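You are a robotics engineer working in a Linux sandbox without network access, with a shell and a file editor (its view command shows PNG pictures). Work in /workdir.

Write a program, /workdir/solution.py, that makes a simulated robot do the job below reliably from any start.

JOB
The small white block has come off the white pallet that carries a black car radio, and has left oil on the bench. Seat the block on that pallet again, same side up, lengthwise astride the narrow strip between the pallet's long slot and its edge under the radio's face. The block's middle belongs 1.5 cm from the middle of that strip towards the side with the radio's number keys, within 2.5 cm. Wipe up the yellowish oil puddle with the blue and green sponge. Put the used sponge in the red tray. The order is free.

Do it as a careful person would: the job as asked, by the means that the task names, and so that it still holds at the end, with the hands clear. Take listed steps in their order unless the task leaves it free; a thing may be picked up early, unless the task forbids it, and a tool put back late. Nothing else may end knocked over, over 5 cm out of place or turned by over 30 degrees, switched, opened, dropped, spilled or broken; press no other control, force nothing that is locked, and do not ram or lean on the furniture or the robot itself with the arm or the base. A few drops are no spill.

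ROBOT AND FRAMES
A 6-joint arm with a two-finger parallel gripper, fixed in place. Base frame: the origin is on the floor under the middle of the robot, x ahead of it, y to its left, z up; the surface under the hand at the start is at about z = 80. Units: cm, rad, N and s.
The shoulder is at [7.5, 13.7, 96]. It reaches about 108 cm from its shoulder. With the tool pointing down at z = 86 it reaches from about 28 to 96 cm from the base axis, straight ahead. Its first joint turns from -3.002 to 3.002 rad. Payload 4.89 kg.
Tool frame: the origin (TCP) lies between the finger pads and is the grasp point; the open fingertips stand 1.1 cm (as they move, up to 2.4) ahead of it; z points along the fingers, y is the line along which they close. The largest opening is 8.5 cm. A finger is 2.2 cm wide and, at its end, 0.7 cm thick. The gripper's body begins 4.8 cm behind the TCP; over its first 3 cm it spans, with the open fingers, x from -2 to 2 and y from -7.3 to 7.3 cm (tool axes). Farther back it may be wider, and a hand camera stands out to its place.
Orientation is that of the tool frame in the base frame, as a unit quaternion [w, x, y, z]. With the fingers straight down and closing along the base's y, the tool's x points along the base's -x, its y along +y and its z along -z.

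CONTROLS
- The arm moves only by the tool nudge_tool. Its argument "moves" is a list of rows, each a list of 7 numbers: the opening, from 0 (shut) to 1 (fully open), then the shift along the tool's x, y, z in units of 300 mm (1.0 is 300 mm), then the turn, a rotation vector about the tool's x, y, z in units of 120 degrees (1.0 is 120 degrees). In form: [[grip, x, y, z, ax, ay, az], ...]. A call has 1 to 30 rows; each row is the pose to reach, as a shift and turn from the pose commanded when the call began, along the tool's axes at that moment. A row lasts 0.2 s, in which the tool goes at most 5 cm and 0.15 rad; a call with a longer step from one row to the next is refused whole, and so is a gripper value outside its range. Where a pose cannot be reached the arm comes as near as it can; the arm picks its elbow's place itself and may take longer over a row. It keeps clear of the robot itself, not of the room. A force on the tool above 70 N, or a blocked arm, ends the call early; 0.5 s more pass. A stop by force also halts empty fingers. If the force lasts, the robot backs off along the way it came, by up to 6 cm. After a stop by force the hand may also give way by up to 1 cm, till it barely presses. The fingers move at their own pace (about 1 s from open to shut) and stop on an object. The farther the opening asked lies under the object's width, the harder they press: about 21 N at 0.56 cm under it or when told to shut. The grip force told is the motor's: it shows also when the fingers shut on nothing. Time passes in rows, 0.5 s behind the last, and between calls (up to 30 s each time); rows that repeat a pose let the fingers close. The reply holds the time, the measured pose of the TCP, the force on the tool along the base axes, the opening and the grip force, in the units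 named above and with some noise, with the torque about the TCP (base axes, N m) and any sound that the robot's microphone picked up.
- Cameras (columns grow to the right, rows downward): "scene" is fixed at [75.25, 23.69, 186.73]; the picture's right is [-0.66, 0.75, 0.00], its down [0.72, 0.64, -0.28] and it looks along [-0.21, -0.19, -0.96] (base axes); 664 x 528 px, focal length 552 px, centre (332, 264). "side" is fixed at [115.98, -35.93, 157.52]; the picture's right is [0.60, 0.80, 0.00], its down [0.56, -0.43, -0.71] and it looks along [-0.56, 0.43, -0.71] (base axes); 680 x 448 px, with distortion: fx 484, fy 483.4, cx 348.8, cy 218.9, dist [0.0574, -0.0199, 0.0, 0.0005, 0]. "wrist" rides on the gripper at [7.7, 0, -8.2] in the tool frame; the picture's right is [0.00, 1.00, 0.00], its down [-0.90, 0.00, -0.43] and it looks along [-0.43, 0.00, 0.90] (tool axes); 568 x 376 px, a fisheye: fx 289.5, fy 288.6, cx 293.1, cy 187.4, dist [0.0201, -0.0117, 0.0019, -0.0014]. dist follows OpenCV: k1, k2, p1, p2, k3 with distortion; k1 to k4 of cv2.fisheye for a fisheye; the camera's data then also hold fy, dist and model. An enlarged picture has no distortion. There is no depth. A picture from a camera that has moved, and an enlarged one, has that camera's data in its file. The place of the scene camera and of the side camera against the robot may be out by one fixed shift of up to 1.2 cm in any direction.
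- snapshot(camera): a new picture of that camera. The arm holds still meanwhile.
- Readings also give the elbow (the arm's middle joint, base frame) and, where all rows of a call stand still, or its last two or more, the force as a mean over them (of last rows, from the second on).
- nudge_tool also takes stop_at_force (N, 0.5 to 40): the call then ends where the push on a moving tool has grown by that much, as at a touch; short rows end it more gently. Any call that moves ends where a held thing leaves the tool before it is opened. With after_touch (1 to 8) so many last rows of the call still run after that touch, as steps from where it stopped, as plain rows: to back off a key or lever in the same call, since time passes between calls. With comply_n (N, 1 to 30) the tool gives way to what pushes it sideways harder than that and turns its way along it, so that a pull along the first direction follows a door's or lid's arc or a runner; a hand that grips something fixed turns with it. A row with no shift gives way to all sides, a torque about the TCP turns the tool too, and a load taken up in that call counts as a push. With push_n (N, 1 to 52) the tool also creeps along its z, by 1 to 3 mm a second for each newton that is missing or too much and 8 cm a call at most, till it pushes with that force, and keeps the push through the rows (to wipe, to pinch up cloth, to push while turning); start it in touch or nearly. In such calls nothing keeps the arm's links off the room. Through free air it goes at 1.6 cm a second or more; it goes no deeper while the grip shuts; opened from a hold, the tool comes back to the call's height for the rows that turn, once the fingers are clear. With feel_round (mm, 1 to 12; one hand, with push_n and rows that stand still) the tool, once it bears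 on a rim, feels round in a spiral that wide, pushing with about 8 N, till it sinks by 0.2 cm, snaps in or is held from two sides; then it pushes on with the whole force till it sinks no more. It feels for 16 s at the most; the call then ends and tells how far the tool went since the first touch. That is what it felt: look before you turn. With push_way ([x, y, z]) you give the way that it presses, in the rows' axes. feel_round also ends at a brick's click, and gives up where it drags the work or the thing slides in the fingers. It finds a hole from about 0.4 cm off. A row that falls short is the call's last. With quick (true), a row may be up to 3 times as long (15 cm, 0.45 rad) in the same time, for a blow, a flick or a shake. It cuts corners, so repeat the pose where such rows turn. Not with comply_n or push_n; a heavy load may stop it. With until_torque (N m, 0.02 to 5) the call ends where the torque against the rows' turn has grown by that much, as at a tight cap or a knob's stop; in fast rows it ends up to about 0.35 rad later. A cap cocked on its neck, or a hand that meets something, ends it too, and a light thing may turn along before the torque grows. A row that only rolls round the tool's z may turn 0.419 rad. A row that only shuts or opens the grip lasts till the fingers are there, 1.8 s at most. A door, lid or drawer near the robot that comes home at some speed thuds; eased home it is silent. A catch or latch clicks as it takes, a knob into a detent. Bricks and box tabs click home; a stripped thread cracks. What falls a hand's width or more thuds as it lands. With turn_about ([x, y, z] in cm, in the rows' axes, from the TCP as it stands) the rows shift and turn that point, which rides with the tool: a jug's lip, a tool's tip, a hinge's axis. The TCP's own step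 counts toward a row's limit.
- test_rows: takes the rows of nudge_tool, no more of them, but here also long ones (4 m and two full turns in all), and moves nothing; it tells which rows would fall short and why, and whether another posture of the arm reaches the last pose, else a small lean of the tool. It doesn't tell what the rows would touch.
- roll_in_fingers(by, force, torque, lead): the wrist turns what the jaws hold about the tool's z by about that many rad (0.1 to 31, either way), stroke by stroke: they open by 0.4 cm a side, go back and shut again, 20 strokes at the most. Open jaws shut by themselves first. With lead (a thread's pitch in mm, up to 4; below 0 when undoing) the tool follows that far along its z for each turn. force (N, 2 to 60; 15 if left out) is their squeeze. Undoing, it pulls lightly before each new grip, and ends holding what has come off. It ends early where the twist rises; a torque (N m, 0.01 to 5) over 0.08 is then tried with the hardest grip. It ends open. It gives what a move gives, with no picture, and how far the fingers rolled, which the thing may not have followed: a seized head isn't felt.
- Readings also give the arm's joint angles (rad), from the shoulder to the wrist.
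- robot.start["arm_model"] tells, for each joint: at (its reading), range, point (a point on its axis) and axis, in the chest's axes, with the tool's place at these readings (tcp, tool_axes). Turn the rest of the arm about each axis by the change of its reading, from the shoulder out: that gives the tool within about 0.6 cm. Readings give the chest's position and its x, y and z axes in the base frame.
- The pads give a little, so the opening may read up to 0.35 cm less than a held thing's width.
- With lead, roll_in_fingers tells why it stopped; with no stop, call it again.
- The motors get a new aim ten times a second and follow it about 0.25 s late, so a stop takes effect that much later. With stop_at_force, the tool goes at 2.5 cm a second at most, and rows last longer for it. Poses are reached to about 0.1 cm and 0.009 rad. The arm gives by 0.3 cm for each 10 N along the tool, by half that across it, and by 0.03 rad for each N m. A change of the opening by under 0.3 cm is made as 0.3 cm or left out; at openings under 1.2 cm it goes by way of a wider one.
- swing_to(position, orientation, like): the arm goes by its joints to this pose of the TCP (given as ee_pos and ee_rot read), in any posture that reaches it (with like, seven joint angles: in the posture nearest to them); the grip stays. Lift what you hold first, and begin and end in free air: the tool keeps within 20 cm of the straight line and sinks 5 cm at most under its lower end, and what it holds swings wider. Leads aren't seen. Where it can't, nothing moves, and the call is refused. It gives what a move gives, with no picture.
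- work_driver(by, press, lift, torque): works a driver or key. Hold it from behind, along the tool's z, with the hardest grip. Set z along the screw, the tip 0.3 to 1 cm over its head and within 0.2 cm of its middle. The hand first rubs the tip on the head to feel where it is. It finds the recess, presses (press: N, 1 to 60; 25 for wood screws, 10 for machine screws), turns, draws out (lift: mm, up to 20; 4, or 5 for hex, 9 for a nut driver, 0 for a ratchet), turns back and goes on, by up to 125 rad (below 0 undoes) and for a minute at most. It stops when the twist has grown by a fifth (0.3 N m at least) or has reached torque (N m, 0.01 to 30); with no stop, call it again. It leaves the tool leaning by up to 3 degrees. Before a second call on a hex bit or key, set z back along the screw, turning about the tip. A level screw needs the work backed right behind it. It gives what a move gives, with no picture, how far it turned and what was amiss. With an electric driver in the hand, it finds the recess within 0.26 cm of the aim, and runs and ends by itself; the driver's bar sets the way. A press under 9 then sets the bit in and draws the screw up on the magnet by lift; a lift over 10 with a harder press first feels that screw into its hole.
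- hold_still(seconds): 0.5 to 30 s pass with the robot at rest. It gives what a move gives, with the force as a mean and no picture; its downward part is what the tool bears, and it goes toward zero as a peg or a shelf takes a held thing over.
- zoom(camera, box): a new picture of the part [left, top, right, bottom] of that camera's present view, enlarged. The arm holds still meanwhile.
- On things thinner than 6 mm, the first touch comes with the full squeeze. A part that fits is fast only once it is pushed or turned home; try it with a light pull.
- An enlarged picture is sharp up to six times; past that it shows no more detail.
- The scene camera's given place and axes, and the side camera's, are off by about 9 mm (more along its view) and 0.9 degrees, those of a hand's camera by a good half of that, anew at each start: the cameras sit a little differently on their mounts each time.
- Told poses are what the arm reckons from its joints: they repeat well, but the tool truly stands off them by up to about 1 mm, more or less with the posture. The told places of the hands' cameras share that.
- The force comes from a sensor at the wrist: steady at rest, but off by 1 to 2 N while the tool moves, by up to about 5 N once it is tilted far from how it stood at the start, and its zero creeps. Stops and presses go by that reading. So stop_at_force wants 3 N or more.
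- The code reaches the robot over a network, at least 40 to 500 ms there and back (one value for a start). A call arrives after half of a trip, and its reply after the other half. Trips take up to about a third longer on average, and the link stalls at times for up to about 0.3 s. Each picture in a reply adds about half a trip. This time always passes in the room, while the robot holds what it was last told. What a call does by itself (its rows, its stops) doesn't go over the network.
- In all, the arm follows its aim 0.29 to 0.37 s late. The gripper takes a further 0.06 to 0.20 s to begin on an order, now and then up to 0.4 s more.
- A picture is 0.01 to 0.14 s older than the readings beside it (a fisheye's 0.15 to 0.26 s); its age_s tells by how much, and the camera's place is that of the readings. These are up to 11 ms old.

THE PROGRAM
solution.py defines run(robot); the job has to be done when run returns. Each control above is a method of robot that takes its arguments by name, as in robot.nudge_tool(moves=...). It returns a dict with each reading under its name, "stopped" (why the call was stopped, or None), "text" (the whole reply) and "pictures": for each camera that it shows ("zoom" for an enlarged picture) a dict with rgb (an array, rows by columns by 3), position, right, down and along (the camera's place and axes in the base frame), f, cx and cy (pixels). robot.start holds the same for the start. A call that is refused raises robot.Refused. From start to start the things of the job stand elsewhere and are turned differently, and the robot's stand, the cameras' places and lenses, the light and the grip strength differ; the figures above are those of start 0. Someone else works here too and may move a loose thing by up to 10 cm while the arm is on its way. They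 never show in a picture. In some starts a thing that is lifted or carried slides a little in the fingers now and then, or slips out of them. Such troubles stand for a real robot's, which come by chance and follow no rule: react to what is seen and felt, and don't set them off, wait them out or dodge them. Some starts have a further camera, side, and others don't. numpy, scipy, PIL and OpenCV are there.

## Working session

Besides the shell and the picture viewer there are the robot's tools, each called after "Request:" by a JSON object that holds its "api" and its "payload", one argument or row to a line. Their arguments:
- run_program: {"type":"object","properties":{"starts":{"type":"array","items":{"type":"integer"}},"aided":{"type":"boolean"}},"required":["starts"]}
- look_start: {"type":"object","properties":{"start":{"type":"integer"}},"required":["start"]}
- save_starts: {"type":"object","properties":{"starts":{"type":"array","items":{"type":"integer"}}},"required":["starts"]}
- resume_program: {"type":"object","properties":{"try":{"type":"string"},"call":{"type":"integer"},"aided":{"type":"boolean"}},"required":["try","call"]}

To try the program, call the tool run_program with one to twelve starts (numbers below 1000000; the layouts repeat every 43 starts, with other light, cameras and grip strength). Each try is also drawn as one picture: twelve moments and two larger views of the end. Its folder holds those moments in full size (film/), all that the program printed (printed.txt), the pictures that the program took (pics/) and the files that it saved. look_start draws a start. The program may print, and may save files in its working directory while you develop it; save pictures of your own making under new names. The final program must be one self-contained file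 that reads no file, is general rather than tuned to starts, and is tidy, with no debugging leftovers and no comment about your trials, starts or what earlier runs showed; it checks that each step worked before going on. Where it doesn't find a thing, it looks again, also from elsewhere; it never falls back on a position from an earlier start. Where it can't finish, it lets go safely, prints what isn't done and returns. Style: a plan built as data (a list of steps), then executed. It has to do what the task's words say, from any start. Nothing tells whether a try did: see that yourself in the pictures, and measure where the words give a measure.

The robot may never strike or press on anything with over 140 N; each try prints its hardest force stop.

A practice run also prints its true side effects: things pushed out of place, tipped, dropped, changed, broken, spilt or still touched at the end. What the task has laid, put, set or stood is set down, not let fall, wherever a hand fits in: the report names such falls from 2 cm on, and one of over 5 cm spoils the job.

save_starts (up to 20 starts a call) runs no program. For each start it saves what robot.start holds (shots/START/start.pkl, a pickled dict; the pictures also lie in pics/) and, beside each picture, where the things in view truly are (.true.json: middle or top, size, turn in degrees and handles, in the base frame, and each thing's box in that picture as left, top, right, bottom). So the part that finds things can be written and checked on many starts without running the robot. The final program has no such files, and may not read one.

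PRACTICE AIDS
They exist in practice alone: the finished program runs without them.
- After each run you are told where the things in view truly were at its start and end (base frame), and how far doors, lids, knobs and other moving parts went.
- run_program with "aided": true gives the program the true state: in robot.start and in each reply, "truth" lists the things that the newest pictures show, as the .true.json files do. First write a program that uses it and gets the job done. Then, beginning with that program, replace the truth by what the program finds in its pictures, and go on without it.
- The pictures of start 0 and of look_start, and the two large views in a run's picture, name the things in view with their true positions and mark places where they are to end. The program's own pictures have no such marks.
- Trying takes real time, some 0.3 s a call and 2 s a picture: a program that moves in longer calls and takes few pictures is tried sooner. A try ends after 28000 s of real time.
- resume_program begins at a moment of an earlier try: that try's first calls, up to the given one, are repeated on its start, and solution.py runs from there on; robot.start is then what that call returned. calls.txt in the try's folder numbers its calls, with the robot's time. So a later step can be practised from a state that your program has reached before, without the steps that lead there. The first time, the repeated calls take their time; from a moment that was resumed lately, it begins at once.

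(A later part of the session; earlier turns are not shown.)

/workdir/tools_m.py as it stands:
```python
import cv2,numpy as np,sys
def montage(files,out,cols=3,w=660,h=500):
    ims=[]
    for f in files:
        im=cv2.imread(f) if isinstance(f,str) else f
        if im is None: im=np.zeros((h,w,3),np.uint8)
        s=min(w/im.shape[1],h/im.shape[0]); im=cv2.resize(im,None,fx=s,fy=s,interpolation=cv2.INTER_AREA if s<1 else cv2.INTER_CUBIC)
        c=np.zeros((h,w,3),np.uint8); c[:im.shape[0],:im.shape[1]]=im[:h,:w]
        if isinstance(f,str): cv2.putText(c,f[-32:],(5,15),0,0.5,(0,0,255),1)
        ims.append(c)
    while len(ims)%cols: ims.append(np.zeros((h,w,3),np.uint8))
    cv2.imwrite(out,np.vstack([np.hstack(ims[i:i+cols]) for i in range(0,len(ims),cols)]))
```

```bash
cd /workdir && sed -n 1,400p dev/p4_job.py
```

```text
# ---------------------------------------------------------------- getting about and looking

Load = namedtuple("Load", "name points ignore heights")
NO_LOAD = Load(None, np.empty((0, 3)), (), (BENCH + 9, BENCH + 15, BENCH + 21))

OPEN_HAND_HIDES = ((-2.0, -0.28, 0.11), (0.28, 2.0, 0.11))
HELD_SPONGE_HIDES = ((-2.0, 2.0, 0.11), (-0.44, 0.44, -0.33))
DETOURS = ((0, 0), (-5, 0), (0, 6), (0, -6), (5, 0), (-10, 0), (-7, 10), (-7, -10), (10, 0), (-18, 0))


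def squared(hold):
    """The block's pose in the tool frame, centred and set square as the closing fingers leave it."""
    x, y = hold[:3, 0] * (1, 0, 1), np.sign(hold[:3, 1]) * (0, 1, 0)
    x /= np.linalg.norm(x)
    return np.vstack([np.column_stack([x, y, np.cross(x, y), hold[:3, 3] * (1, 0, 1)]), hold[3]])


def block_load(hold):
    return Load("block", place(hold, BLOCK_CORNERS), (), (BENCH + 1.5, BENCH + 5.0, BENCH + 7.0))


def sponge_load(hold, size):
    points = box_filling((-size[0] / 2, -size[1] / 2, 0), (size[0] / 2, size[1] / 2, size[2]), 1.6)
    return Load("sponge", place(hold, points), ("sponge", "oil"), (BENCH + 2.0, BENCH + 5.2, BENCH + 7.3))


def cheapest(options, what):
    """The choice of the cheapest of these (cost, choice) pairs."""
    cost, choice = min(options, key=lambda option: option[0], default=(math.inf, None))
    log("choose", what, round(cost, 2))
    if cost == math.inf:
        raise Setback(f"there is no safe way to {what}")
    return choice


class Hand:
    """Takes the tool and its load safely from place to place, and looks about with it."""

    def __init__(self, robot):
        self.robot = robot
        self.arm = Arm(robot)
        self.room = Surroundings()
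        self.load = NO_LOAD
        self.mount = np.eye(4)
        self.lens = View(robot.start["pictures"]["wrist"])
        self.camera = np.linalg.inv(self.arm.pose) @ self.lens.told
        self.first_views = [View(picture, hidden=OPEN_HAND_HIDES if name == "wrist" else ())
                            for name, picture in robot.start["pictures"].items()]
        self.last_seen = {}

    def risk(self, poses, opening, load=NO_LOAD):
        if not self.arm.reaches(poses):
            return math.inf
        points = np.vstack([hand_points(opening), load.points])
        return self.room.risk(np.vstack([place(pose, points) for pose in poses]), load.ignore)

    @staticmethod
    def raised(pose, height, opening, load=NO_LOAD):
        """A pose drawn back along the fingers until fingers and load are above a height."""
        lowest = place(pose, np.vstack([fingertip_points(opening), load.points]))[:, 2].min()
        return drawn_back(pose, max(height - lowest, 0) / -pose[2, 2])

    def route(self, start, goal, opening, load):
        """The risk and the poses of the best way up from a pose and over to above another."""
        best = (math.inf, None)
        ends = [self.room.from_seat(pose[:3, 3])[0] for pose in (start, goal)]
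        for (rank, height), detour in product(enumerate(load.heights), DETOURS):
            cost = 0.25 * rank + 0.01 * math.hypot(*detour)
            if cost >= best[0]:
                continue
            first, last = (self.raised(pose, height, opening, load) for pose in (start, goal))
            middle = shifted(self.arm.blend(first, last, [0.5])[0], self.room.seat[:3, :2] @ detour)
            if load.name and any(detour) and self.room.from_seat(middle[:3, 3])[0] < min(*ends, -35):
                continue
            cost += self.risk(self.arm.between([first, middle, last], 2.0, 0.2), opening, load)
            if cost < best[0]:
                best = (cost, [first, middle, last])
        return best

    def travel(self, goal):
        """Goes to a pose in free air."""
        way = cheapest([self.route(self.arm.pose, goal, self.arm.opening, self.load)], "get there")
        if self.load.name is None:
            self.arm.move(*way, goal)
        elif self.load.name == "sponge":
            self.arm.move(*way, goal, pace=2.5, turn=0.1)
        elif self.arm.move(*way, goal, pace=1.0, turn=0.08, stop_at_force=12.0):
            raise Setback("the hand met something on its way")

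    def grasp(self, pose, squeeze, load):
        """Goes down to a pose from just above it and closes the fingers."""
        if self.arm.feel(pose, pace=0.5):
            if np.linalg.norm(self.arm.pose[:3, 3] - pose[:3, 3]) > 0.6:
                raise Setback(f"the fingers met something on their way down to the {load.name}")
            self.arm.move(drawn_back(self.arm.pose, 0.5))
        self.arm.jaws(squeeze)
        if not self.arm.holds:
            raise Setback(f"the fingers missed the {load.name}")
        self.load = load

    def lower(self, floor):
        """Sinks until the load or a finger touches; tells how high the load then should be."""
        def height():
            return place(self.arm.pose, self.load.points)[:, 2].min() - floor

        self.arm.feel(shifted(self.arm.pose, -UP * (height() + 0.6)), pace=0.25 if self.load.name == "block" else 0.5)
        return height()

    def release(self, opening):
        self.load = NO_LOAD
        self.arm.jaws(opening)

    def withdraw(self):
        """Draws the empty hand out along its fingers and opens it."""
        self.arm.move(drawn_back(self.arm.pose, 0.1), self.raised(self.arm.pose, BENCH + 9, self.arm.opening), pace=2.0)
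        if self.arm.opening < FULL_OPENING:
            self.arm.jaws(FULL_OPENING)

    def let_go(self):
        """Sets down what is held, on a clear place if it can be reached, and clears the hand."""
        self.arm.settle()
        if self.load.name:
            spotter = spot_blocks if self.load.name == "block" else spot_sponges
            if self.arm.holds:
                with suppress(Setback, self.robot.Refused):
                    pose = self.raised(self.arm.pose, self.load.heights[0], self.arm.opening, self.load)
                    spot = self.room.free_spots(pose[:3, 3], self.arm)[0]
                    self.travel(shifted(pose, (*(spot - pose[:3, 3])[:2], 0)))
                with suppress(Setback, self.robot.Refused):
                    self.lower(BENCH)
            self.last_seen[spotter] = np.array([*place(self.arm.pose, self.load.points).mean(axis=0)[:2], BENCH + 1])
        if self.arm.opening < 6.0:
            self.release(min(self.arm.width + 2.0, 7.0))
        self.withdraw()

    def vantage(self, target, standoff, yaw=None):
        """A pose that points the fingers at a target, as upright and as near to this yaw as can be."""
        bearing = self.arm.bearing(target)
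        yaw = bearing if yaw is None else yaw
        options = []
        for turn, lean, towards in product((0, 0.3, -0.3, 0.6, -0.6, 1.2, -1.2), np.arange(0, 0.76, 0.15),
                                           (bearing, yaw_of(self.room.seat))):
            cost = abs(turn) + lean
            if all(cost < option[0] for option in options):
                pose = drawn_back(tool_pose_towards(target, yaw + turn, lean, towards), standoff)
                options.append((cost + 3 * self.risk([pose], FULL_OPENING), pose))
        return cheapest(options, "look at it")

    def wide_view(self):
        self.arm.settle()
        hidden = HELD_SPONGE_HIDES if self.load.name else OPEN_HAND_HIDES
        view = View(self.robot.snapshot(camera="wrist")["pictures"]["wrist"], self.mount, hidden)
        if self.room.seat is not None:
            self.room.add(view)
        return view

    def view_from_above(self, target):
        self.travel(self.vantage(np.array([*target[:2], BENCH + 1]), 21.0))
        return self.wide_view()

    def close_up(self, target, half):
        """An enlarged picture of what lies within half of a target."""
        self.arm.settle()
        camera = self.arm.pose @ self.camera @ self.mount
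        size = np.array(self.lens.rgb.shape[1::-1])
        half = min(self.lens.focal[0] * half / np.linalg.norm(target - camera[:3, 3]), size[1] / 2 - 1)
        centre = np.clip(self.lens.project(target, camera), half, size - 1 - half)
        box = [int(value) for value in (*(centre - half), *(centre + half))]
        return CloseUp(self.robot.zoom(camera="wrist", box=box)["pictures"]["zoom"], self.mount, target)

    def overviews(self):
        """The pictures of the start, then new ones from all cameras as the hand tours the bench."""
        yield self.first_views
        middle = 0.0 if self.room.seat is None else self.arm.bearing(self.room.seat[:3, 3]) - 0.2
        for turn, radius in ((0, 66), (-0.6, 66), (-0.5, 46), (0.3, 46), (0.6, 66), (1.3, 60), (-1.2, 60)):
            position = self.arm.shoulder + radius * heading(middle + turn) + 22 * UP
            self.arm.move(self.raised(self.arm.pose, BENCH + 24, FULL_OPENING, NO_LOAD)
                          if self.arm.radius(self.arm.pose[:3, 3]) < 75 else self.arm.pose,
                          tool_pose(position, middle + turn, 0.15))
            fixed = [name for name in self.robot.start["pictures"] if name != "wrist"]
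            yield [self.wide_view()] + [View(self.robot.snapshot(camera=name)["pictures"][name]) for name in fixed]

    def sightings(self, spotter):
        """Places where a thing may be: where it was last, then what the cameras suggest."""
        if spotter in self.last_seen:
            yield Spot(1.0, self.last_seen[spotter], None)
        for views in self.overviews():
            spots = [spot for view in views for spot in spotter(Overhead(view, Grid((20, 0, BENCH + 1), 105, 0.25)))
                     if self.within_reach(spot.position)]
            tried = []
            for spot in sorted(spots, key=lambda spot: -spot.score):
                if len(tried) < 3 and all(np.linalg.norm(spot.position - other) > 8 for other in tried):
                    tried.append(spot.position)
                    log("sighting", spotter.__name__, round(spot.score, 2), np.round(spot.position, 1))
                    yield spot

    def within_reach(self, position):
        """Whether a place is in the arm's range and, once the seat is known, on the bench before it."""
        if not 25 < self.arm.radius(position) < 112:
            return False
        if self.room.seat is None:
            return True
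        x, y, _ = self.room.from_seat(position)
        return -60 < x < RADIO_FACE and abs(y) < 55


# ---------------------------------------------------------------- the block

class BlockWork:
    """Finds the pallet and the block, and brings the one onto the other."""

    OPENING, SQUEEZE = 6.7, BLOCK_LENGTH - 0.75
    SEATING_LEANS = (0.36, 0.28, 0.45)
    LEANS = np.arange(-0.72, 0.55, 0.12)
    BEFORE_SEAT = frame((-4.5, 0.0, 1.6))

    def __init__(self, hand):
        self.hand, self.arm, self.room = hand, hand.arm, hand.room
        self.calibrated = False
        self.block, self.views, self.destination = None, [], None

    def pallet_is_measured(self):
        return self.calibrated

    def fit_pallet(self, standoff, turn, radius):
        slot = place(self.room.seat, PALLET.middle)
        self.hand.travel(self.hand.vantage(slot, standoff, yaw_of(self.room.seat) + turn))
        view = self.hand.close_up(slot, 8.0 + radius)
        poses = [self.room.seat @ frame(turn=(0, 0, yaw)) for yaw in np.arange(-0.03, 0.031, 0.005) * radius]
        fit = recognise(PALLET, poses, view, radius, FREE, 3)[0]
        log("pallet", round(fit.share, 2), describe(fit.pose))
        return fit, view

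    def find_pallet(self):
        self.room.seat = None
        for spot in self.hand.sightings(spot_seats):
            self.room.seat = spot.detail
            with suppress(Setback):
                fit, _ = self.fit_pallet(24.0, 0.0, 5.0)
                if fit.share > 0.75:
                    self.room.seat = level((*fit.pose[:2, 3], BENCH), yaw_of(fit.pose))
                    return
            self.room.seat = None
        raise Setback("the pallet with the radio was not found")

    def measure_pallet(self):
        """Looks at the slot with the hand turned three ways, which also tells how its camera sits."""
        matches = []
        for turn in (0.7, -0.1, -0.9):
            fit, view = self.fit_pallet(13.0, turn, 2.0)
            if fit.share < 0.7:
                raise Setback("the pallet's slot could not be made out")
            matches.append(view.match(PALLET, fit.pose, 0.1))
        mount, seat, error = solve_mount(PALLET, matches, self.room.seat)
        log("mount", np.round(mount[:3, 3], 2), np.round(turn_between(np.eye(4), mount), 4), describe(seat), round(error, 2))
        if error > 1.5:
            raise Setback("the views of the pallet's slot disagree")
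        self.hand.mount, self.calibrated = mount, True
        self.room.seat = level((*seat[:2, 3], BENCH), yaw_of(seat))

    def shape_at(self, position):
        return BLOCK_BEHIND_RAIL if abs(self.room.from_seat(position)[0]) < 1.2 else BLOCK

    def block_candidates(self, view, position, radius):
        foot = np.array([*position[:2], self.room.ground(position)])
        poses = [resting_block(foot, yaw, roll) for roll in RESTING_ROLLS for yaw in np.arange(0, math.tau, 0.1)]
        return [fit for fit in recognise(self.shape_at(position), poses, view, radius, FREE) if fit.share > 0.55]

    def recognise_block(self, position):
        """Looks at a place from where the hand is and, if the block seems to be there, from the side."""
        first = self.hand.close_up(position, 8.0)
        fits = self.block_candidates(first, position, 5.0)
        log("first look", np.round(position, 1), [(round(f.score, 1), round(f.share, 2)) for f in fits[:3]])
        if not fits:
            return False
        position = place(fits[0].pose, BLOCK.middle)
        bearing = self.arm.bearing(position)
        turn = 0.8 if wrap(yaw_of(fits[0].pose) - bearing) > 0 else -0.8
        self.hand.travel(self.hand.vantage(position, 12.0, bearing + turn))
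        views = [first, self.hand.close_up(position, 5.0)]
        fits += self.block_candidates(views[1], position, 2.0)
        fits = sorted((measure(self.shape_at(position), fit.pose, views, FREE) for fit in fits), key=lambda fit: -fit.score)
        log("two looks", [(round(f.score, 1), round(f.share, 2)) for f in fits[:3]], describe_block(fits[0].pose))
        if fits[0].share < 0.68:
            return False
        self.block, self.views = fits[0].pose, views
        self.hand.last_seen[spot_blocks] = place(self.block, BLOCK.middle)
        return True

    def find_block(self):
        for spot in self.hand.sightings(spot_blocks):
            view = self.hand.view_from_above(spot.position)
            lookout = self.arm.pose
            if self.recognise_block(spot.position):
                return
            for other in spot_blocks(Overhead(view, Grid((*spot.position[:2], BENCH + 1.5), 20, 0.2)), 2):
                self.hand.travel(lookout)
                if self.recognise_block(other.position):
                    return
        raise Setback("the block was not found")

    def block_is_seated(self):
        self.find_block()
        x, y, z = self.room.from_seat(self.block[:3, 3])
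        askew = np.linalg.norm(turn_between(self.room.seat, self.block))
        log("seated?", round(x, 2), round(y, 2), round(z, 2), round(askew, 3))
        return abs(x + 0.1) < 0.3 and abs(y) < 1.2 and abs(z) < 0.3 and askew < 0.08

    def grip(self, block, flip, lean):
        """The tool pose that takes the block by its ends, as deep as the ground lets the fingertips go."""
        pose = tool_pose(place(block, BLOCK_GRIP), yaw_of(block) + flip, lean)
        pose = drawn_back(pose, fingertip(BLOCK_LENGTH) - 0.8)
        for _ in range(60):
            tips = place(pose, fingertip_points(BLOCK_LENGTH))
            if (tips[:, 2] - self.room.ground(tips)).min() > 0.18:
                break
            pose = drawn_back(pose, 0.04)
        return pose

    def handling_risk(self, pose):
        return self.hand.risk([pose, drawn_back(pose, 4.5), drawn_back(pose, 9.5)], self.OPENING)

    def transfers(self):
        """Ways to move the block, as (cost, flip, lean, where it then is).

        It goes straight to the seat where the grip for that can be had. Otherwise it goes to a
        clear place, where it is stood up as far as the wrist can roll it, and faced to the seat.
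        """
        roll = roll_of(self.block)
        if abs(roll) < 0.35:
            for rank, lean in enumerate(self.SEATING_LEANS):
                yield 0.2 * rank, 0.0, lean - roll, self.room.seat @ self.BEFORE_SEAT
        wanted = 0.0 if abs(roll) < 2.3 else -math.pi / 2
        spot = self.room.free_spots(self.block[:3, 3], self.arm)[0]
        for flip, taken, left in product((0.0, math.pi), self.LEANS, self.LEANS):
            rolled = roll + (taken - left) * math.cos(flip)
            if abs(wrap(rolled - wanted)) < abs(wrap(roll - wanted)) + 0.07:
                cost = 1.5 + 3 * abs(wrap(rolled - wanted)) + 0.3 * (abs(taken) + abs(left))
                yield cost, flip, taken, resting_block(spot, yaw_of(self.room.seat), rolled)

    def plan_transfer(self):
        options = [(math.inf, None)]
        for cost, flip, lean, destination in sorted(self.transfers(), key=lambda transfer: transfer[0]):
            least = min(option[0] for option in options)
            if cost >= least:
                break
            grip = self.grip(self.block, flip, lean)
            hold = np.linalg.inv(grip) @ self.block
            goal = destination @ np.linalg.inv(hold)
            cost += self.handling_risk(grip) + self.handling_risk(goal)
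            cost += 0.1 * abs(self.arm.posture(goal) - self.arm.posture(grip))[3]
            if cost < least:
                cost += self.hand.route(grip, goal, BLOCK_LENGTH, block_load(hold))[0]
                options.append((cost, (flip, lean, destination)))
        return cheapest(options, "take the block")

    def take_block(self):
        flip, lean, self.destination = self.plan_transfer()
        log("transfer", round(flip, 2), round(lean, 2), describe_block(self.destination))
        self.hand.travel(drawn_back(self.grip(self.block, flip, lean), 4.5))
        self.arm.jaws(self.OPENING)
        middle = place(self.block, BLOCK.middle)
        view = self.hand.close_up(middle, 4.5)
        block = measure(self.shape_at(middle), self.block, self.views + [view], FREE).pose
        share = measure(self.shape_at(middle), block, [view], FIXED).share
        log("hover", round(share, 2), describe_block(block))
        if share < 0.55:
            raise Setback("the block is no longer where it was")
        grip = self.grip(block, flip, lean)
        self.arm.move(drawn_back(grip, 2.5), pace=1.0)
        self.hand.grasp(grip, self.SQUEEZE, block_load(np.linalg.inv(grip) @ block))
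        self.hold = squared(np.linalg.inv(self.arm.pose) @ block)
        if abs(self.arm.width - BLOCK_LENGTH) > 0.45:
            raise Setback("the fingers hold the block askew")

    def carry_block(self):
        goal = self.destination @ np.linalg.inv(self.hold)
        self.hand.travel(self.hand.raised(goal, BENCH + 1.5, BLOCK_LENGTH, self.hand.load))

    def measure_hold(self):
        """Looks how the block sits in the fingers now, and whether the pallet has stayed put."""
        expected = self.arm.pose @ self.hold
        view = self.hand.close_up(place(expected, BLOCK.middle), 4.5)
        poses = [nudged(expected, BLOCK.middle, np.array([0, 0, -sunk, 0, roll, 0]))
                 for sunk, roll in product((0, 0.3, 0.6, 0.9, 1.2), (-0.3, -0.15, 0, 0.15, 0.3))]
        fits = [measure(BLOCK, expected, [view], HELD)] + recognise(BLOCK, poses, view, 0.6, HELD)
        slid = [np.linalg.norm(place(fit.pose, BLOCK.middle) - place(expected, BLOCK.middle)) for fit in fits]
        distance, fit = max(zip(slid, fits), key=lambda pair: pair[1].score - pair[0] ** 2)
        log("hold", round(fit.share, 2), round(distance, 2), describe_block(fit.pose), "expected", describe_block(expected))
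        if fit.share < 0.62 or distance > 1.8:
            raise Setback("the block could not be made out in the fingers")
        self.hold = squared(np.linalg.inv(self.arm.pose) @ fit.pose)
        self.hand.load = block_load(self.hold)

    def bring_to_seat(self):
        """Takes the leg over the rail and up to the pallet's edge, low enough to follow that edge down."""
        self.measure_hold()
        way = [self.room.seat @ frame((x, 0, z)) @ np.linalg.inv(self.hold)
               for x, z in ((-3.0, 1.3), (-0.7, 0.85), (0.3, 0.8), (0.0, 0.0))]
```

```bash
cd /workdir && sed -n 400,700p dev/p4_job.py; cat dev/p9_debug.py; cat build.py show.py dev/t_lib.py dev/sub.py
```

```text
               for x, z in ((-3.0, 1.3), (-0.7, 0.85), (0.3, 0.8), (0.0, 0.0))]
        if self.hand.risk(way, BLOCK_LENGTH) == math.inf:
            raise Setback("the block sits too far askew in the fingers")
        if self.arm.move(*way[:2], pace=0.5, turn=0.05, stop_at_force=6.0):
            raise Setback("the block met something on its way to the seat")
        self.arm.feel(way[2], pace=0.1)
        log("edge at", np.round(self.room.from_seat((self.arm.pose @ self.hold)[:3, 3]), 2))

    def set_block_down(self):
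        if self.room.from_seat(self.destination[:3, 3])[0] > RAIL_NEAR:
            self.bring_to_seat()
        height = self.hand.lower(BENCH)
        log("set down at", round(height, 2), describe_block(self.arm.pose @ self.hold))
        self.hand.last_seen[spot_blocks] = place(self.arm.pose @ self.hold, BLOCK.middle)
        self.hand.release(6.2)
        self.hand.withdraw()


# ---------------------------------------------------------------- the oil and the sponge

class SpongeWork:
    """Wipes up the oil and lays the sponge in the tray."""

    PRESSURE = 6.0

    def __init__(self, hand):
        self.hand, self.arm, self.room = hand, hand.arm, hand.room
        self.puddle = self.oil = self.tray = self.hold = self.size = None

    def fit_tray(self, view, near):
        top = Overhead(view, Grid((*near[:2], BENCH + 3), 28, 0.2))
        covers = top.sponge | top.grid.morph(top.red, cv2.MORPH_CLOSE, 6.0)
        fit = fit_box(top, top.red, covers, TRAY_SIZE, near)
        log("tray", fit and (describe(fit.pose), round(fit.match, 2), round(fit.seen, 2)))
        if fit is None or fit.match < 0.8 or fit.seen < 0.03:
            return False
        self.tray = fit.pose
        self.hand.last_seen[spot_trays] = fit.pose[:3, 3]
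        return True

    def find_tray(self):
        for spot in self.hand.sightings(spot_trays):
            view = self.hand.view_from_above(spot.position)
            if self.fit_tray(view, spot.position):
                return view
        raise Setback("the red tray was not found")

    def fit_sponge(self, view, near):
        top = Overhead(view, Grid((*near[:2], BENCH + 2), 22, 0.15))
        fits = [fit_box(top, top.sponge, top.red, size, spot.position)
                for spot in spot_sponges(top) for size in SPONGE_SIZES]
        fit = max(filter(None, fits), key=lambda fit: fit.match, default=None)
        log("sponge", fit and (describe(fit.pose), fit.size, round(fit.match, 2), round(fit.seen, 2)))
        if fit is None or fit.match < 0.75 or fit.seen < 0.4:
            return None
        self.hand.last_seen[spot_sponges] = fit.pose[:3, 3]
        return fit

    def find_sponge(self):
        for spot in self.hand.sightings(spot_sponges):
            fit = self.fit_sponge(self.hand.view_from_above(spot.position), spot.position)
            if fit:
                return fit
        raise Setback("the sponge was not found")

    def find_puddle(self):
        for spot in self.hand.sightings(spot_puddles):
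            top = Overhead(self.hand.view_from_above(spot.position), Grid((*spot.position[:2], BENCH), 18, 0.15))
            puddles = [puddle for puddle in spot_puddles(top) if puddle.score > 0.15]
            log("puddles", [(round(p.score, 2), np.round(p.position, 1), np.round(np.ptp(p.detail, axis=0), 1)) for p in puddles])
            if puddles:
                self.puddle = self.oil = max(puddles, key=lambda puddle: puddle.score).detail
                return
        raise Setback("the oil puddle was not found")

    def pose_beside_puddle(self):
        """A pose from which the camera sees the puddle's place past the sponge in the fingers."""
        middle = np.array([*self.puddle.mean(axis=0), self.arm.pose[2, 3]])
        options = []
        for yaw, side in product(np.arange(0, math.tau, math.pi / 6), (12.0, -12.0)):
            pose = tool_pose(place(level(middle, yaw), (4.5, side, 0)), yaw)
            pose = self.hand.raised(pose, BENCH + 2.5, self.arm.opening, self.hand.load)
            change = self.arm.posture(pose) - self.arm.posture(self.arm.pose)
            cost = 0.2 * abs(change[3]) + 0.03 * np.linalg.norm(pose[:3, 3] - self.arm.pose[:3, 3])
            cost += 0.2 * max(-42 - self.room.from_seat(pose[:3, 3])[0], 0)
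            options.append((cost + self.hand.risk([pose], self.arm.opening, self.hand.load), pose))
        return cheapest(options, "look at the wiped place")

    def oil_is_gone(self):
        if self.puddle is None:
            self.find_puddle()
            self.find_tray()
            return False
        middle = np.array([*self.puddle.mean(axis=0), BENCH])
        if self.hand.load.name:
            self.hand.travel(self.pose_beside_puddle())
            view = self.hand.wide_view()
        else:
            view = self.hand.view_from_above(middle)
        grid = Grid(middle, 16, 0.15)
        top = Overhead(view, grid)
        place_of_puddle = cv2.fillConvexPoly(np.zeros(grid.shape, np.uint8),
                                             np.round(grid.pixels(self.puddle)).astype(np.int32), 1) > 0
        left = grid.morph(top.oil(), cv2.MORPH_OPEN, 0.45) & grid.morph(place_of_puddle, cv2.MORPH_DILATE, 6.0)
        log("oil left", round(left.sum() * grid.cell ** 2, 2), "seen", round(top.seen[place_of_puddle].mean(), 2))
        if left.sum() * grid.cell ** 2 > 0.3:
            self.oil = grid.points[left][:, :2]
            return False
        return top.seen[place_of_puddle].mean() > 0.85

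    def sponge_grip(self, sponge):
        """The tool pose that takes the sponge across its width, and how wide to open for it."""
        options = []
        for flip, along, spare, lean in product((0, math.pi), (0, 1, -1, 2, -2), (2.5, 1.2, 0.6), (0, 0.2, -0.2)):
            cost = 0.2 * abs(along) + 0.2 * (2.5 - spare) + 3 * abs(lean)
            pose = tool_pose(place(sponge.pose, (along, 0, 3.1)), yaw_of(sponge.pose) + flip, lean)
            cost += 0.1 * abs(self.arm.posture(pose)[3])
            if all(cost < option[0] for option in options):
                opening = min(sponge.size[1] + spare, FULL_OPENING)
                way = [pose, drawn_back(pose, 8.0)]
                cost += self.hand.risk(way, opening, NO_LOAD._replace(ignore=("sponge", "oil")))
                if self.tray is not None and self.inside_tray(sponge.pose[:3, 3]):
                    cost = 0.0 if self.arm.reaches(way) else math.inf
                    cost += 0.1 * abs(along) - min(self.tray_clearance(place(pose, hand_points(opening))), 0.3)
                options.append((cost, (pose, opening)))
        return cheapest(options, "take the sponge")

    def take_sponge(self):
        if self.hand.load.name:
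            return
        first = self.find_sponge()
        grip, opening = self.sponge_grip(first)
        self.hand.travel(drawn_back(grip, 8.0))
        sponge = self.fit_sponge(self.hand.wide_view(), first.pose[:3, 3])
        if sponge is None or np.linalg.norm(sponge.pose[:3, 3] - first.pose[:3, 3]) > 2.0:
            raise Setback("the sponge is no longer where it was")
        grip, opening = self.sponge_grip(sponge)
        self.arm.move(drawn_back(grip, 8.0))
        if opening < FULL_OPENING:
            self.arm.jaws(opening)
        self.arm.move(drawn_back(grip, 3.5))
        self.hold, self.size = np.linalg.inv(grip) @ sponge.pose, sponge.size
        self.hand.grasp(grip, 0.75 * self.size[1], sponge_load(self.hold, self.size))
        self.arm.move(shifted(self.arm.pose, 2.0 * UP), pace=1.0)

    def plan_strokes(self):
        """The tool's way to and fro over the oil, with the sponge's long side leading."""
        options = []
        for yaw in np.arange(0, math.tau, math.pi / 12):
            across, along = self.oil @ heading(yaw)[:2], self.oil @ heading(yaw + math.pi / 2)[:2]
            spare = max(np.ptp(across) - self.size[0] + 2.0, 0)
            lanes = (across.min() + across.max()) / 2 + np.linspace(-spare, spare, 3) / 2
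            ends = along.min() - self.size[1] / 2 - 0.7, along.max() + self.size[1] / 2 + 0.7
            for first, last in (ends, ends[::-1]):
                stops = [(lanes[0], first), (lanes[0], last), (lanes[2], last), (lanes[2], first),
                         (lanes[1], first), (lanes[1], last)]
                way = [level((0, 0, BENCH), yaw) @ frame((x, y, 0)) @ np.linalg.inv(self.hold) for x, y in stops]
                change = self.arm.posture(way[0]) - self.arm.posture(self.arm.pose)
                cost = 0.1 * abs(change[3]) + 0.01 * np.linalg.norm(way[0][:3, 3] - self.arm.pose[:3, 3])
                cost += 0.1 * spare + 0.2 * max(-46 - min(self.room.from_seat(pose[:3, 3])[0] for pose in way), 0)
                cost += self.hand.risk(self.arm.between(way[1::-1] + way[2:4], 2.0, 0.2), self.arm.opening, self.hand.load)
                options.append((cost, way))
        return cheapest(options, "wipe")

    def wipe(self):
        way = self.plan_strokes()
        self.hand.travel(shifted(way[0], 2.0 * UP))
        if self.hand.lower(BENCH) > 1.9:
            raise Setback("the sponge met something above the bench")
        for pose in way[1:]:
            self.arm.move(shifted(pose, UP * (self.arm.pose[2, 3] - pose[2, 3])), pace=1.0, push_n=self.PRESSURE)
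        self.arm.move(shifted(way[-1], 2.0 * UP), pace=1.0)

    def inside_tray(self, position):
        return (abs(place(np.linalg.inv(self.tray), position)[:2]) < np.array(TRAY_SIZE[:2]) / 2).all()

    def tray_clearance(self, points):
        """How far points over the tray keep from its walls."""
        local = place(np.linalg.inv(self.tray), points)
        inward = (np.array(TRAY_SIZE[:2]) / 2 - TRAY_WALL - abs(local[:, :2])).min(axis=1)
        return np.maximum(inward, local[:, 2] - TRAY_SIZE[2]).min()

    def pose_over_tray(self):
        """The pose from which the sponge sinks into the tray with the most room and the least lean."""
        points = np.vstack([hand_points(self.size[1] + 0.6), self.hand.load.points])
        points = points[points[:, 2] > -9]
        upright = self.hold[:3, :3].T
        options = []
        for lean, turn, x, y in product(np.arange(0, 0.65, 0.08), np.arange(0, math.tau, math.pi / 12),
                                        (0, 1, -1, 2, -2, 3, -3), (0, 0.6, -0.6)):
            if any(lean - 1.2 >= option[0] for option in options[-1:]):
                break
            position = place(self.tray, (x, y, 0))
            pose = tool_pose_towards(position, yaw_of(self.tray) + turn, lean, self.arm.bearing(position))
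            sponge = place(pose, self.hand.load.points)
            pose = shifted(pose, position - (*sponge.mean(axis=0)[:2], sponge[:, 2].min() - TRAY_WALL))
            cost = lean - min(self.tray_clearance(place(pose, points)), 1.2) + 0.02 * abs(x)
            if all(cost < option[0] for option in options[-1:]):
                pose = shifted(pose, UP * (TRAY_SIZE[2] + 1.7))
                cost += 0.03 * abs(self.arm.posture(pose) - self.arm.posture(self.arm.pose))[3]
                if all(cost < option[0] for option in options[-1:]) and self.arm.reaches([pose, shifted(pose, UP)]):
                    options.append((cost, pose))
        return cheapest(options, "reach into the tray")

    def carry_to_tray(self):
        """Carries the sponge low until it is near the tray, then over it, and looks that it is still there."""
        if self.tray is None:
            raise Setback("the tray's place is not known")
        away = (self.arm.pose[:3, 3] - self.tray[:3, 3]) * (1, 1, 0)
        if np.linalg.norm(away) > 24:
            near = shifted(self.arm.pose, away * (19 / np.linalg.norm(away) - 1))
            if self.hand.risk([near], self.arm.opening, self.hand.load) == 0:
                self.hand.travel(near)
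        for _ in range(3):
            self.hand.travel(self.pose_over_tray())
            tray = self.tray
            if not self.fit_tray(self.hand.wide_view(), tray[:3, 3]):
                break
            corners = box_points(TRAY_SIZE)
            gaps = np.linalg.norm(place(tray, corners)[:, None] - place(self.tray, corners), axis=2).min(axis=1)
            if gaps.max() < 1.0:
                self.tray = tray
                return
        self.tray = None
        raise Setback("the tray is no longer where it was")

    def lay_sponge_down(self):
        height = self.hand.lower(BENCH + TRAY_WALL)
        log("sponge down at", round(height, 2))
        if height > 2.2:
            raise Setback("the sponge caught on the tray's rim")
        self.hand.last_seen[spot_sponges] = self.tray[:3, 3]
        self.hand.release(self.size[1] + 0.6)
        self.arm.move(shifted(self.arm.pose, UP * (TRAY_SIZE[2] + 1.7)), pace=1.0)
        self.hand.withdraw()

    def sponge_is_in_tray(self):
        if self.hand.load.name:
            return False
        view = self.find_tray()
        grid = Grid((*self.tray[:2, 3], BENCH + TRAY_SIZE[2]), 16, 0.2)
        sponge = grid.morph(Overhead(view, grid).sponge, cv2.MORPH_OPEN, 1.0)
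        beyond = (abs(place(np.linalg.inv(self.tray), grid.points)[..., :2]) - np.array(TRAY_SIZE[:2]) / 2).max(axis=2)
        within, over = ((sponge & part).sum() * grid.cell ** 2 for part in (beyond < 0.3, abs(beyond - 1) < 0.7))
        log("sponge in tray", round(within, 1), round(over, 1))
        return within > 15 and over < 1.5


# ---------------------------------------------------------------- the plan

Step = namedtuple("Step", "goal holds actions tries")


def make_plan(hand):
    """Each step has a check and the actions that are repeated until that check holds."""
    block, sponge = BlockWork(hand), SpongeWork(hand)
    pallet = Step("the pallet is measured", block.pallet_is_measured,
                  [block.find_pallet, block.measure_pallet], 3)
    seat = Step("the block is seated on the pallet", block.block_is_seated,
                [block.take_block, block.carry_block, block.set_block_down], 12)
    wipe = Step("the oil is wiped up", sponge.oil_is_gone,
                [sponge.take_sponge, sponge.wipe], 7)
    stow = Step("the sponge lies in the red tray", sponge.sponge_is_in_tray,
                [sponge.take_sponge, sponge.carry_to_tray, sponge.lay_sponge_down], 6)
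    return [pallet, seat, wipe, stow]


def carry_out(step, hand):
    for tries_left in range(step.tries, -1, -1):
        try:
            if step.holds():
                return True
            for action in step.actions if tries_left else ():
                action()
        except (Setback, hand.robot.Refused) as setback:
            print(f"setback: {setback}")
            with suppress(Setback, hand.robot.Refused):
                hand.let_go()
    return False


def run(robot):
    hand = Hand(robot)
    results = {step.goal: carry_out(step, hand) for step in make_plan(hand)}
    with suppress(Setback, robot.Refused):
        hand.let_go()
    for goal, done in results.items():
        print(f"{'done' if done else 'NOT done'}: {goal}")


import time as _time
_LOG = open("log.txt", "w")
def log(*a):
    print(*a, file=_LOG, flush=True)
def describe(p):
    if p[2, 2] < 0:
        return "%s yaw %.2f lean %.2f side %.2f" % (np.round(p[:3, 3], 2), *tool_angles(p))
    return "%s yaw %.1f" % (np.round(p[:3, 3], 2), math.degrees(yaw_of(p)))
def describe_block(p):
    return "%s yaw %.1f roll %.1f pitch %.1f" % (np.round(place(p, BLOCK.middle), 2), math.degrees(wrap(yaw_of(p) - math.pi / 2)), math.degrees(roll_of(p)), math.degrees(p[2, 1]))
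class _Spy:
    def __init__(s, robot): s.r = robot; s.n = 0; s.pics = 0
    def __getattr__(s, k):
        f = getattr(s.r, k)
        if k not in ("nudge_tool", "snapshot", "zoom", "hold_still"): return f
        def g(**kw):
            r = f(**kw); s.n += 1
            if k in ("snapshot", "zoom"):
                import pickle
                s.pics += 1
                pickle.dump({"pictures": r["pictures"], "truth": r.get("truth")}, open("p%02d.pkl" % s.pics, "wb"))
                log("PIC", s.pics, "call", s.n, k, kw, [(t["name"][:8], t.get("centre"), t.get("yaw"), t.get("tilt")) for t in r.get("truth") or [] if t["name"] in ("small white edge block", "sponge", "reject tray")])
            elif k == "nudge_tool" and (r["stopped"] or "stop_at_force" in kw or "push_n" in kw or "ound" in r["text"]):
                log("   call", s.n, "t", r["time_s"], "F", r["ft_force"], [l for l in r["text"].splitlines() if "ound" in l])
            return r
        return g
_run = run
_print = print
def print(*a, **k):
    if "file" not in k: log("PRINT", *a)
    _print(*a, **k)
def run(robot):
    t = _time.process_time()
    _run(_Spy(robot))
    log("cpu", _time.process_time() - t)
import sys,re
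parts=''.join(open(f'dev/{p}.py').read().rstrip('\n')+'\n\n' for p in ('p1_head','p2_edges','p3_arm','p4_job')).rstrip('\n')+'\n'
if 'final' in sys.argv: parts=''.join(l for l in parts.splitlines(True) if not re.match(r'\s*log\(',l))
else: parts+=open('dev/p9_debug.py').read()
open('solution.py','w').write(parts); compile(parts,'solution.py','exec'); print(len(parts.splitlines()),'lines')
import sys,re,pickle,glob
sys.path.insert(0,'.')
from tools_m import montage
import cv2,numpy as np
r,_,s=sys.argv[1].partition('.'); d=glob.glob(f'runs/{int(r):03d}_start{s or "*"}')[0]
if len(sys.argv)>2 and sys.argv[2]=='p':
    ims=[]
    for n in sys.argv[3:]:
        p=list(pickle.load(open(f'{d}/p{int(n):02d}.pkl','rb'))['pictures'].values())[0]; im=np.ascontiguousarray(p['rgb'][...,::-1]); cv2.putText(im,n,(5,30),0,1,(0,0,255),2); ims.append(im)
    c=min(len(ims),3 if len(ims)<=9 else 4); montage(ims,'tmp/a.png',c,500 if c<4 else 420,500 if max(i.shape[0] for i in ims)>400 and c<4 else 420 if c==4 else 335)
else:
    for l in open(f'{d}/log.txt'):
        l=re.sub(r'np.float\d+\(([^)]*)\)',r'\1',l.rstrip()); l=l.replace("{'camera': 'wrist'}",'').replace('the force on the tool changed by as much as was asked; the commanded pose now lies on the row\'s line, as far along as the tool got','TOUCH').replace("'stop_at_force'",'g')
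        l=re.sub(r"\{'camera': 'wrist', 'box': [^}]*\}",'',l).replace(', None, None','').replace("'small wh', ",'B').replace("'sponge', ",'S').replace("'reject t', ",'T')
        if 'all' not in sys.argv: l=re.sub(r', \(S\[.*','',l) if 'zoom' in l else l
        if 'all' not in sys.argv and (re.match(r'choose (get|look).* 0\.\d+$',l) or l.startswith('jaws 8.5') or (l.startswith('move') and l.endswith('None') and 'push' not in l) or (l.startswith('   call') and l.endswith('[]'))): continue
        print(l[:210])
import sys,pickle,json,time,glob,re,os; sys.path.insert(0,'/workdir')
os.chdir('/workdir/tmp'); exec(open('../solution.py').read()); os.chdir('/workdir')
from tools_m import montage
def rdir(r):
    r,_,s=str(r).partition('.'); return glob.glob(f'runs/{int(r):03d}_start{s or "*"}')[0]
def mount_of(r):
    l=[l for l in open(rdir(r)+'/log.txt') if l.startswith('mount')][-1]; a,b=[np.array(x.split(),float) for x in re.findall(r'\[([^\]]*)\]',l)[:2]]; return frame(a,b)
def seat_of(r):
    l=[l for l in open(rdir(r)+'/log.txt') if l.startswith('mount')][-1]; a=np.array(re.findall(r'\[([^\]]*)\]',l)[2].split(),float); return level((*a[:2],80),math.radians(float(l.split('yaw')[1].split()[0])))
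def pic(r,n):
    d=pickle.load(open(f'{rdir(r)}/p{n:02d}.pkl','rb')); return list(d['pictures'].values())[0],{t['name']:t for t in d['truth'] or []}
def true_block(T):
    b=T['small white edge block']; p=level(b['centre'],math.radians(b['yaw']+90))@frame(turn=(0,math.radians(b['tilt']),0)); return p@frame(-BLOCK.middle)
def closeup(r,n,target=None):
    c,T=pic(r,n); p=true_block(T) if target is None else None
    return CloseUp(c,mount_of(r),place(p,BLOCK.middle) if target is None else np.array(target)),p
def draw(v,shape,pose,txt=''):
    im=np.ascontiguousarray(v.rgb[...,::-1].astype('u1')); m=v.match(shape,pose,.08); i,px,n=shape.drawn(pose,v)
    for p,w in zip(px,m.weights/shape.lengths[i]): cv2.circle(im,tuple(np.round(p).astype(int)),2,(0,200,0) if w>.5 else (0,0,255),-1)
    cv2.putText(im,txt,(5,25),0,.8,(255,0,0),2); return im
def sub(f,a,b):
    s=open(f).read(); assert s.count(a)==1,(f,s.count(a),a); open(f,'w').write(s.replace(a,b))
p1,p2,p3,p4=[f'dev/{p}.py' for p in ('p1_head','p2_edges','p3_arm','p4_job')]
```

```bash
cd /workdir && python3 show.py 8.0 | head -90; python3 show.py 8.0 p 5 6 7 8 9 10
```

```text
sighting spot_seats 0.83 [88.9 16.4 80. ]
PIC 1 call 3 zoom  [(B[84.9, 0.9, 80.9], 63.0, 0)
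pallet 0.94 [90.93 16.35 79.91] yaw 44.4
PIC 2 call 6 zoom  [(B[84.9, 0.9, 80.9], 63.0, 0)
pallet 0.96 [91.01 16.42 80.07] yaw 44.3
PIC 3 call 9 zoom  [(B[84.9, 0.9, 80.9], 63.0, 0)
pallet 0.95 [90.89 16.35 79.94] yaw 44.5
PIC 4 call 12 zoom  [(B[84.9, 0.9, 80.9], 63.0, 0)
pallet 0.96 [90.65 16.47 79.88] yaw 44.7
mount [0.09 0.06 0.07] [-0.0048  0.0049  0.0009] [90.87 16.65 79.96] yaw 44.6 0.69
sighting spot_blocks 0.21 [83.  1. 81.]
PIC 5 call 15 snapshot  [(B[84.9, 0.9, 80.9], 63.0, 0), (S[40.2, 12.0, 81.6]), (T[73.2, -20.3, 82.7], 4.0, 0)]
PIC 6 call 17 zoom  [(B[84.9, 0.9, 80.9], 63.0, 0)
first look [83.  1. 81.] [(13.1, 0.93), (13.1, 0.93), (13.1, 0.93)]
PIC 7 call 20 zoom  [(B[84.9, 0.9, 80.9], 63.0, 0)
two looks [(11.1, 0.86), (11.1, 0.86), (11.1, 0.85)] [84.93  0.79 80.75] yaw 62.5 roll 9.6 pitch -2.9
seated? -15.28 -7.24 -0.14 1.883
choose take the block 0.2
transfer 0.0 0.19 [87.67 13.49 82.5 ] yaw -45.4 roll -0.0 pitch 0.0
jaws 6.7 6.73 0.0
PIC 8 call 25 zoom  [(B[74.9, 1.1, 80.9], 60.0, 0)
hover 0.18 [84.93  0.78 80.73] yaw 62.2 roll 9.5 pitch -2.0
PRINT setback: the block is no longer where it was
PIC 9 call 33 snapshot  [(B[74.9, 1.1, 80.9], 60.0, 0), (S[40.2, 12.0, 81.6]), (T[73.2, -20.3, 82.7], 4.0, 0)]
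PIC 10 call 35 zoom  [(B[74.9, 1.1, 80.9], 60.0, 0)
first look [84.9  0.8 80.7] []
PIC 11 call 38 zoom  [(B[74.9, 1.1, 80.9], 60.0, 0)
first look [100.5  10.8  81.5] [(5.5, 0.63), (5.2, 0.63), (4.7, 0.64)]
choose look at it inf
PRINT setback: there is no safe way to look at it
PIC 12 call 43 snapshot  [(B[74.9, 1.1, 80.9], 60.0, 0), (S[40.2, 12.0, 81.6]), (T[73.2, -20.3, 82.7], 4.0, 0)]
PIC 13 call 45 zoom  [(B[74.9, 1.1, 80.9], 60.0, 0)
first look [84.9  0.8 80.7] []
PIC 14 call 48 zoom  [(B[74.9, 1.1, 80.9], 60.0, 0)
first look [100.5  10.8  81.5] [(8.6, 0.69), (4.9, 0.65), (3.5, 0.59)]
choose look at it inf
PRINT setback: there is no safe way to look at it
PIC 15 call 53 snapshot  [(B[74.9, 1.1, 80.9], 60.0, 0), (S[40.2, 12.0, 81.6]), (T[73.2, -20.3, 82.7], 4.0, 0)]
PIC 16 call 55 zoom  [(B[74.9, 1.1, 80.9], 60.0, 0)
first look [84.9  0.8 80.7] []
PIC 17 call 58 zoom  [(B[74.9, 1.1, 80.9], 60.0, 0)
first look [100.3  10.8  81.5] [(13.5, 0.81), (13.1, 0.8), (9.9, 0.73)]
choose look at it inf
PRINT setback: there is no safe way to look at it
PIC 18 call 63 snapshot  [(B[74.9, 1.1, 80.9], 60.0, 0), (S[40.2, 12.0, 81.6]), (T[73.2, -20.3, 82.7], 4.0, 0)]
PIC 19 call 65 zoom  [(B[74.9, 1.1, 80.9], 60.0, 0)
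first look [84.9  0.8 80.7] []
PIC 20 call 68 zoom  [(B[74.9, 1.1, 80.9], 60.0, 0)
first look [100.5  10.6  81.5] [(9.7, 0.72), (6.7, 0.65), (6.3, 0.69)]
choose look at it 3.29
PIC 21 call 71 zoom  [(B[74.9, 1.1, 80.9], 60.0, 0)
two looks [(3.8, 0.71), (0.3, 0.51), (0.1, 0.5)] [94.77 10.5  81.52] yaw 135.2 roll 175.0 pitch -0.8
seated? -1.47 -7.13 2.42 3.127
choose take the block 6.76
transfer 3.14 0.12 [79.5   8.24 80.94] yaw -45.4 roll -178.1 pitch 0.0
jaws 6.7 6.73 0.0
PIC 22 call 76 zoom  [(B[74.9, 1.1, 80.9], 60.0, 0)
hover 0.27 [94.74 10.5  81.54] yaw 135.9 roll 174.9 pitch -1.7
PRINT setback: the block is no longer where it was
PIC 23 call 83 snapshot  [(B[74.9, 1.1, 80.9], 60.0, 0), (S[40.2, 12.0, 81.6]), (T[73.2, -20.3, 82.7], 4.0, 0)]
PIC 24 call 85 zoom  [(B[74.9, 1.1, 80.9], 60.0, 0)
first look [94.8 10.5 81.5] [(3.8, 0.61), (2.6, 0.57)]
PIC 25 call 88 zoom  [(B[74.9, 1.1, 80.9], 60.0, 0)
two looks [(6.0, 0.67), (3.3, 0.62), (3.0, 0.59)] [91.98 11.48 84.62] yaw -43.7 roll 162.7 pitch 5.1
PIC 26 call 91 zoom  [(B[74.9, 1.1, 80.9], 60.0, 0)
first look [96.  -9.5 81.5] []
PIC 27 call 94 zoom  [(B[74.9, 1.1, 80.9], 60.0, 0)
first look [100.4  11.1  81.5] [(6.1, 0.69), (4.4, 0.61), (4.0, 0.6)]
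choose look at it inf
PRINT setback: there is no safe way to look at it
PIC 28 call 99 snapshot  [(B[74.9, 1.1, 80.9], 60.0, 0), (S[40.2, 12.0, 81.6]), (T[73.2, -20.3, 82.7], 4.0, 0)]
PIC 29 call 101 zoom  [(B[74.9, 1.1, 80.9], 60.0, 0)
first look [94.8 10.5 81.5] [(4.4, 0.62), (3.9, 0.6), (2.9, 0.58)]
PIC 30 call 104 zoom  [(B[74.9, 1.1, 80.9], 60.0, 0)
two looks [(3.2, 0.64), (1.9, 0.57), (1.1, 0.55)] [90.88 16.41 80.55] yaw -46.6 roll 160.9 pitch -3.6
PIC 31 call 107 zoom  [(B[74.9, 1.1, 80.9], 60.0, 0)
first look [96.  -9.5 81.5] []
PIC 32 call 110 zoom  [(B[74.9, 1.1, 80.9], 60.0, 0)
first look [100.4  11.1  81.5] [(5.7, 0.68), (5.4, 0.65), (4.7, 0.65)]
choose look at it inf
PRINT setback: there is no safe way to look at it
PIC 33 call 115 snapshot  [(B[74.9, 1.1, 80.9], 60.0, 0), (S[40.2, 12.0, 81.6]), (T[73.2, -20.3, 82.7], 4.0, 0)]
PIC 34 call 117 zoom  [(B[74.9, 1.1, 80.9], 60.0, 0)
first look [94.8 10.5 81.5] [(2.9, 0.58), (2.4, 0.56), (2.2, 0.57)]
PIC 35 call 120 zoom  [(B[74.9, 1.1, 80.9], 60.0, 0)
two looks [(2.9, 0.67), (2.7, 0.62), (2.2, 0.58)] [92.63 13.81 79.5 ] yaw 134.6 roll -175.6 pitch 0.1
PIC 36 call 123 zoom  [(B[74.9, 1.1, 80.9], 60.0, 0)
first look [96.  -9.5 81.5] []
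PIC 37 call 126 zoom  [(B[74.9, 1.1, 80.9], 60.0, 0)
first look [100.4  11.1  81.5] [(6.0, 0.66), (5.5, 0.67), (4.8, 0.65)]Exception ignored on flushing sys.stdout:
BrokenPipeError: [Errno 32] Broken pipe
```

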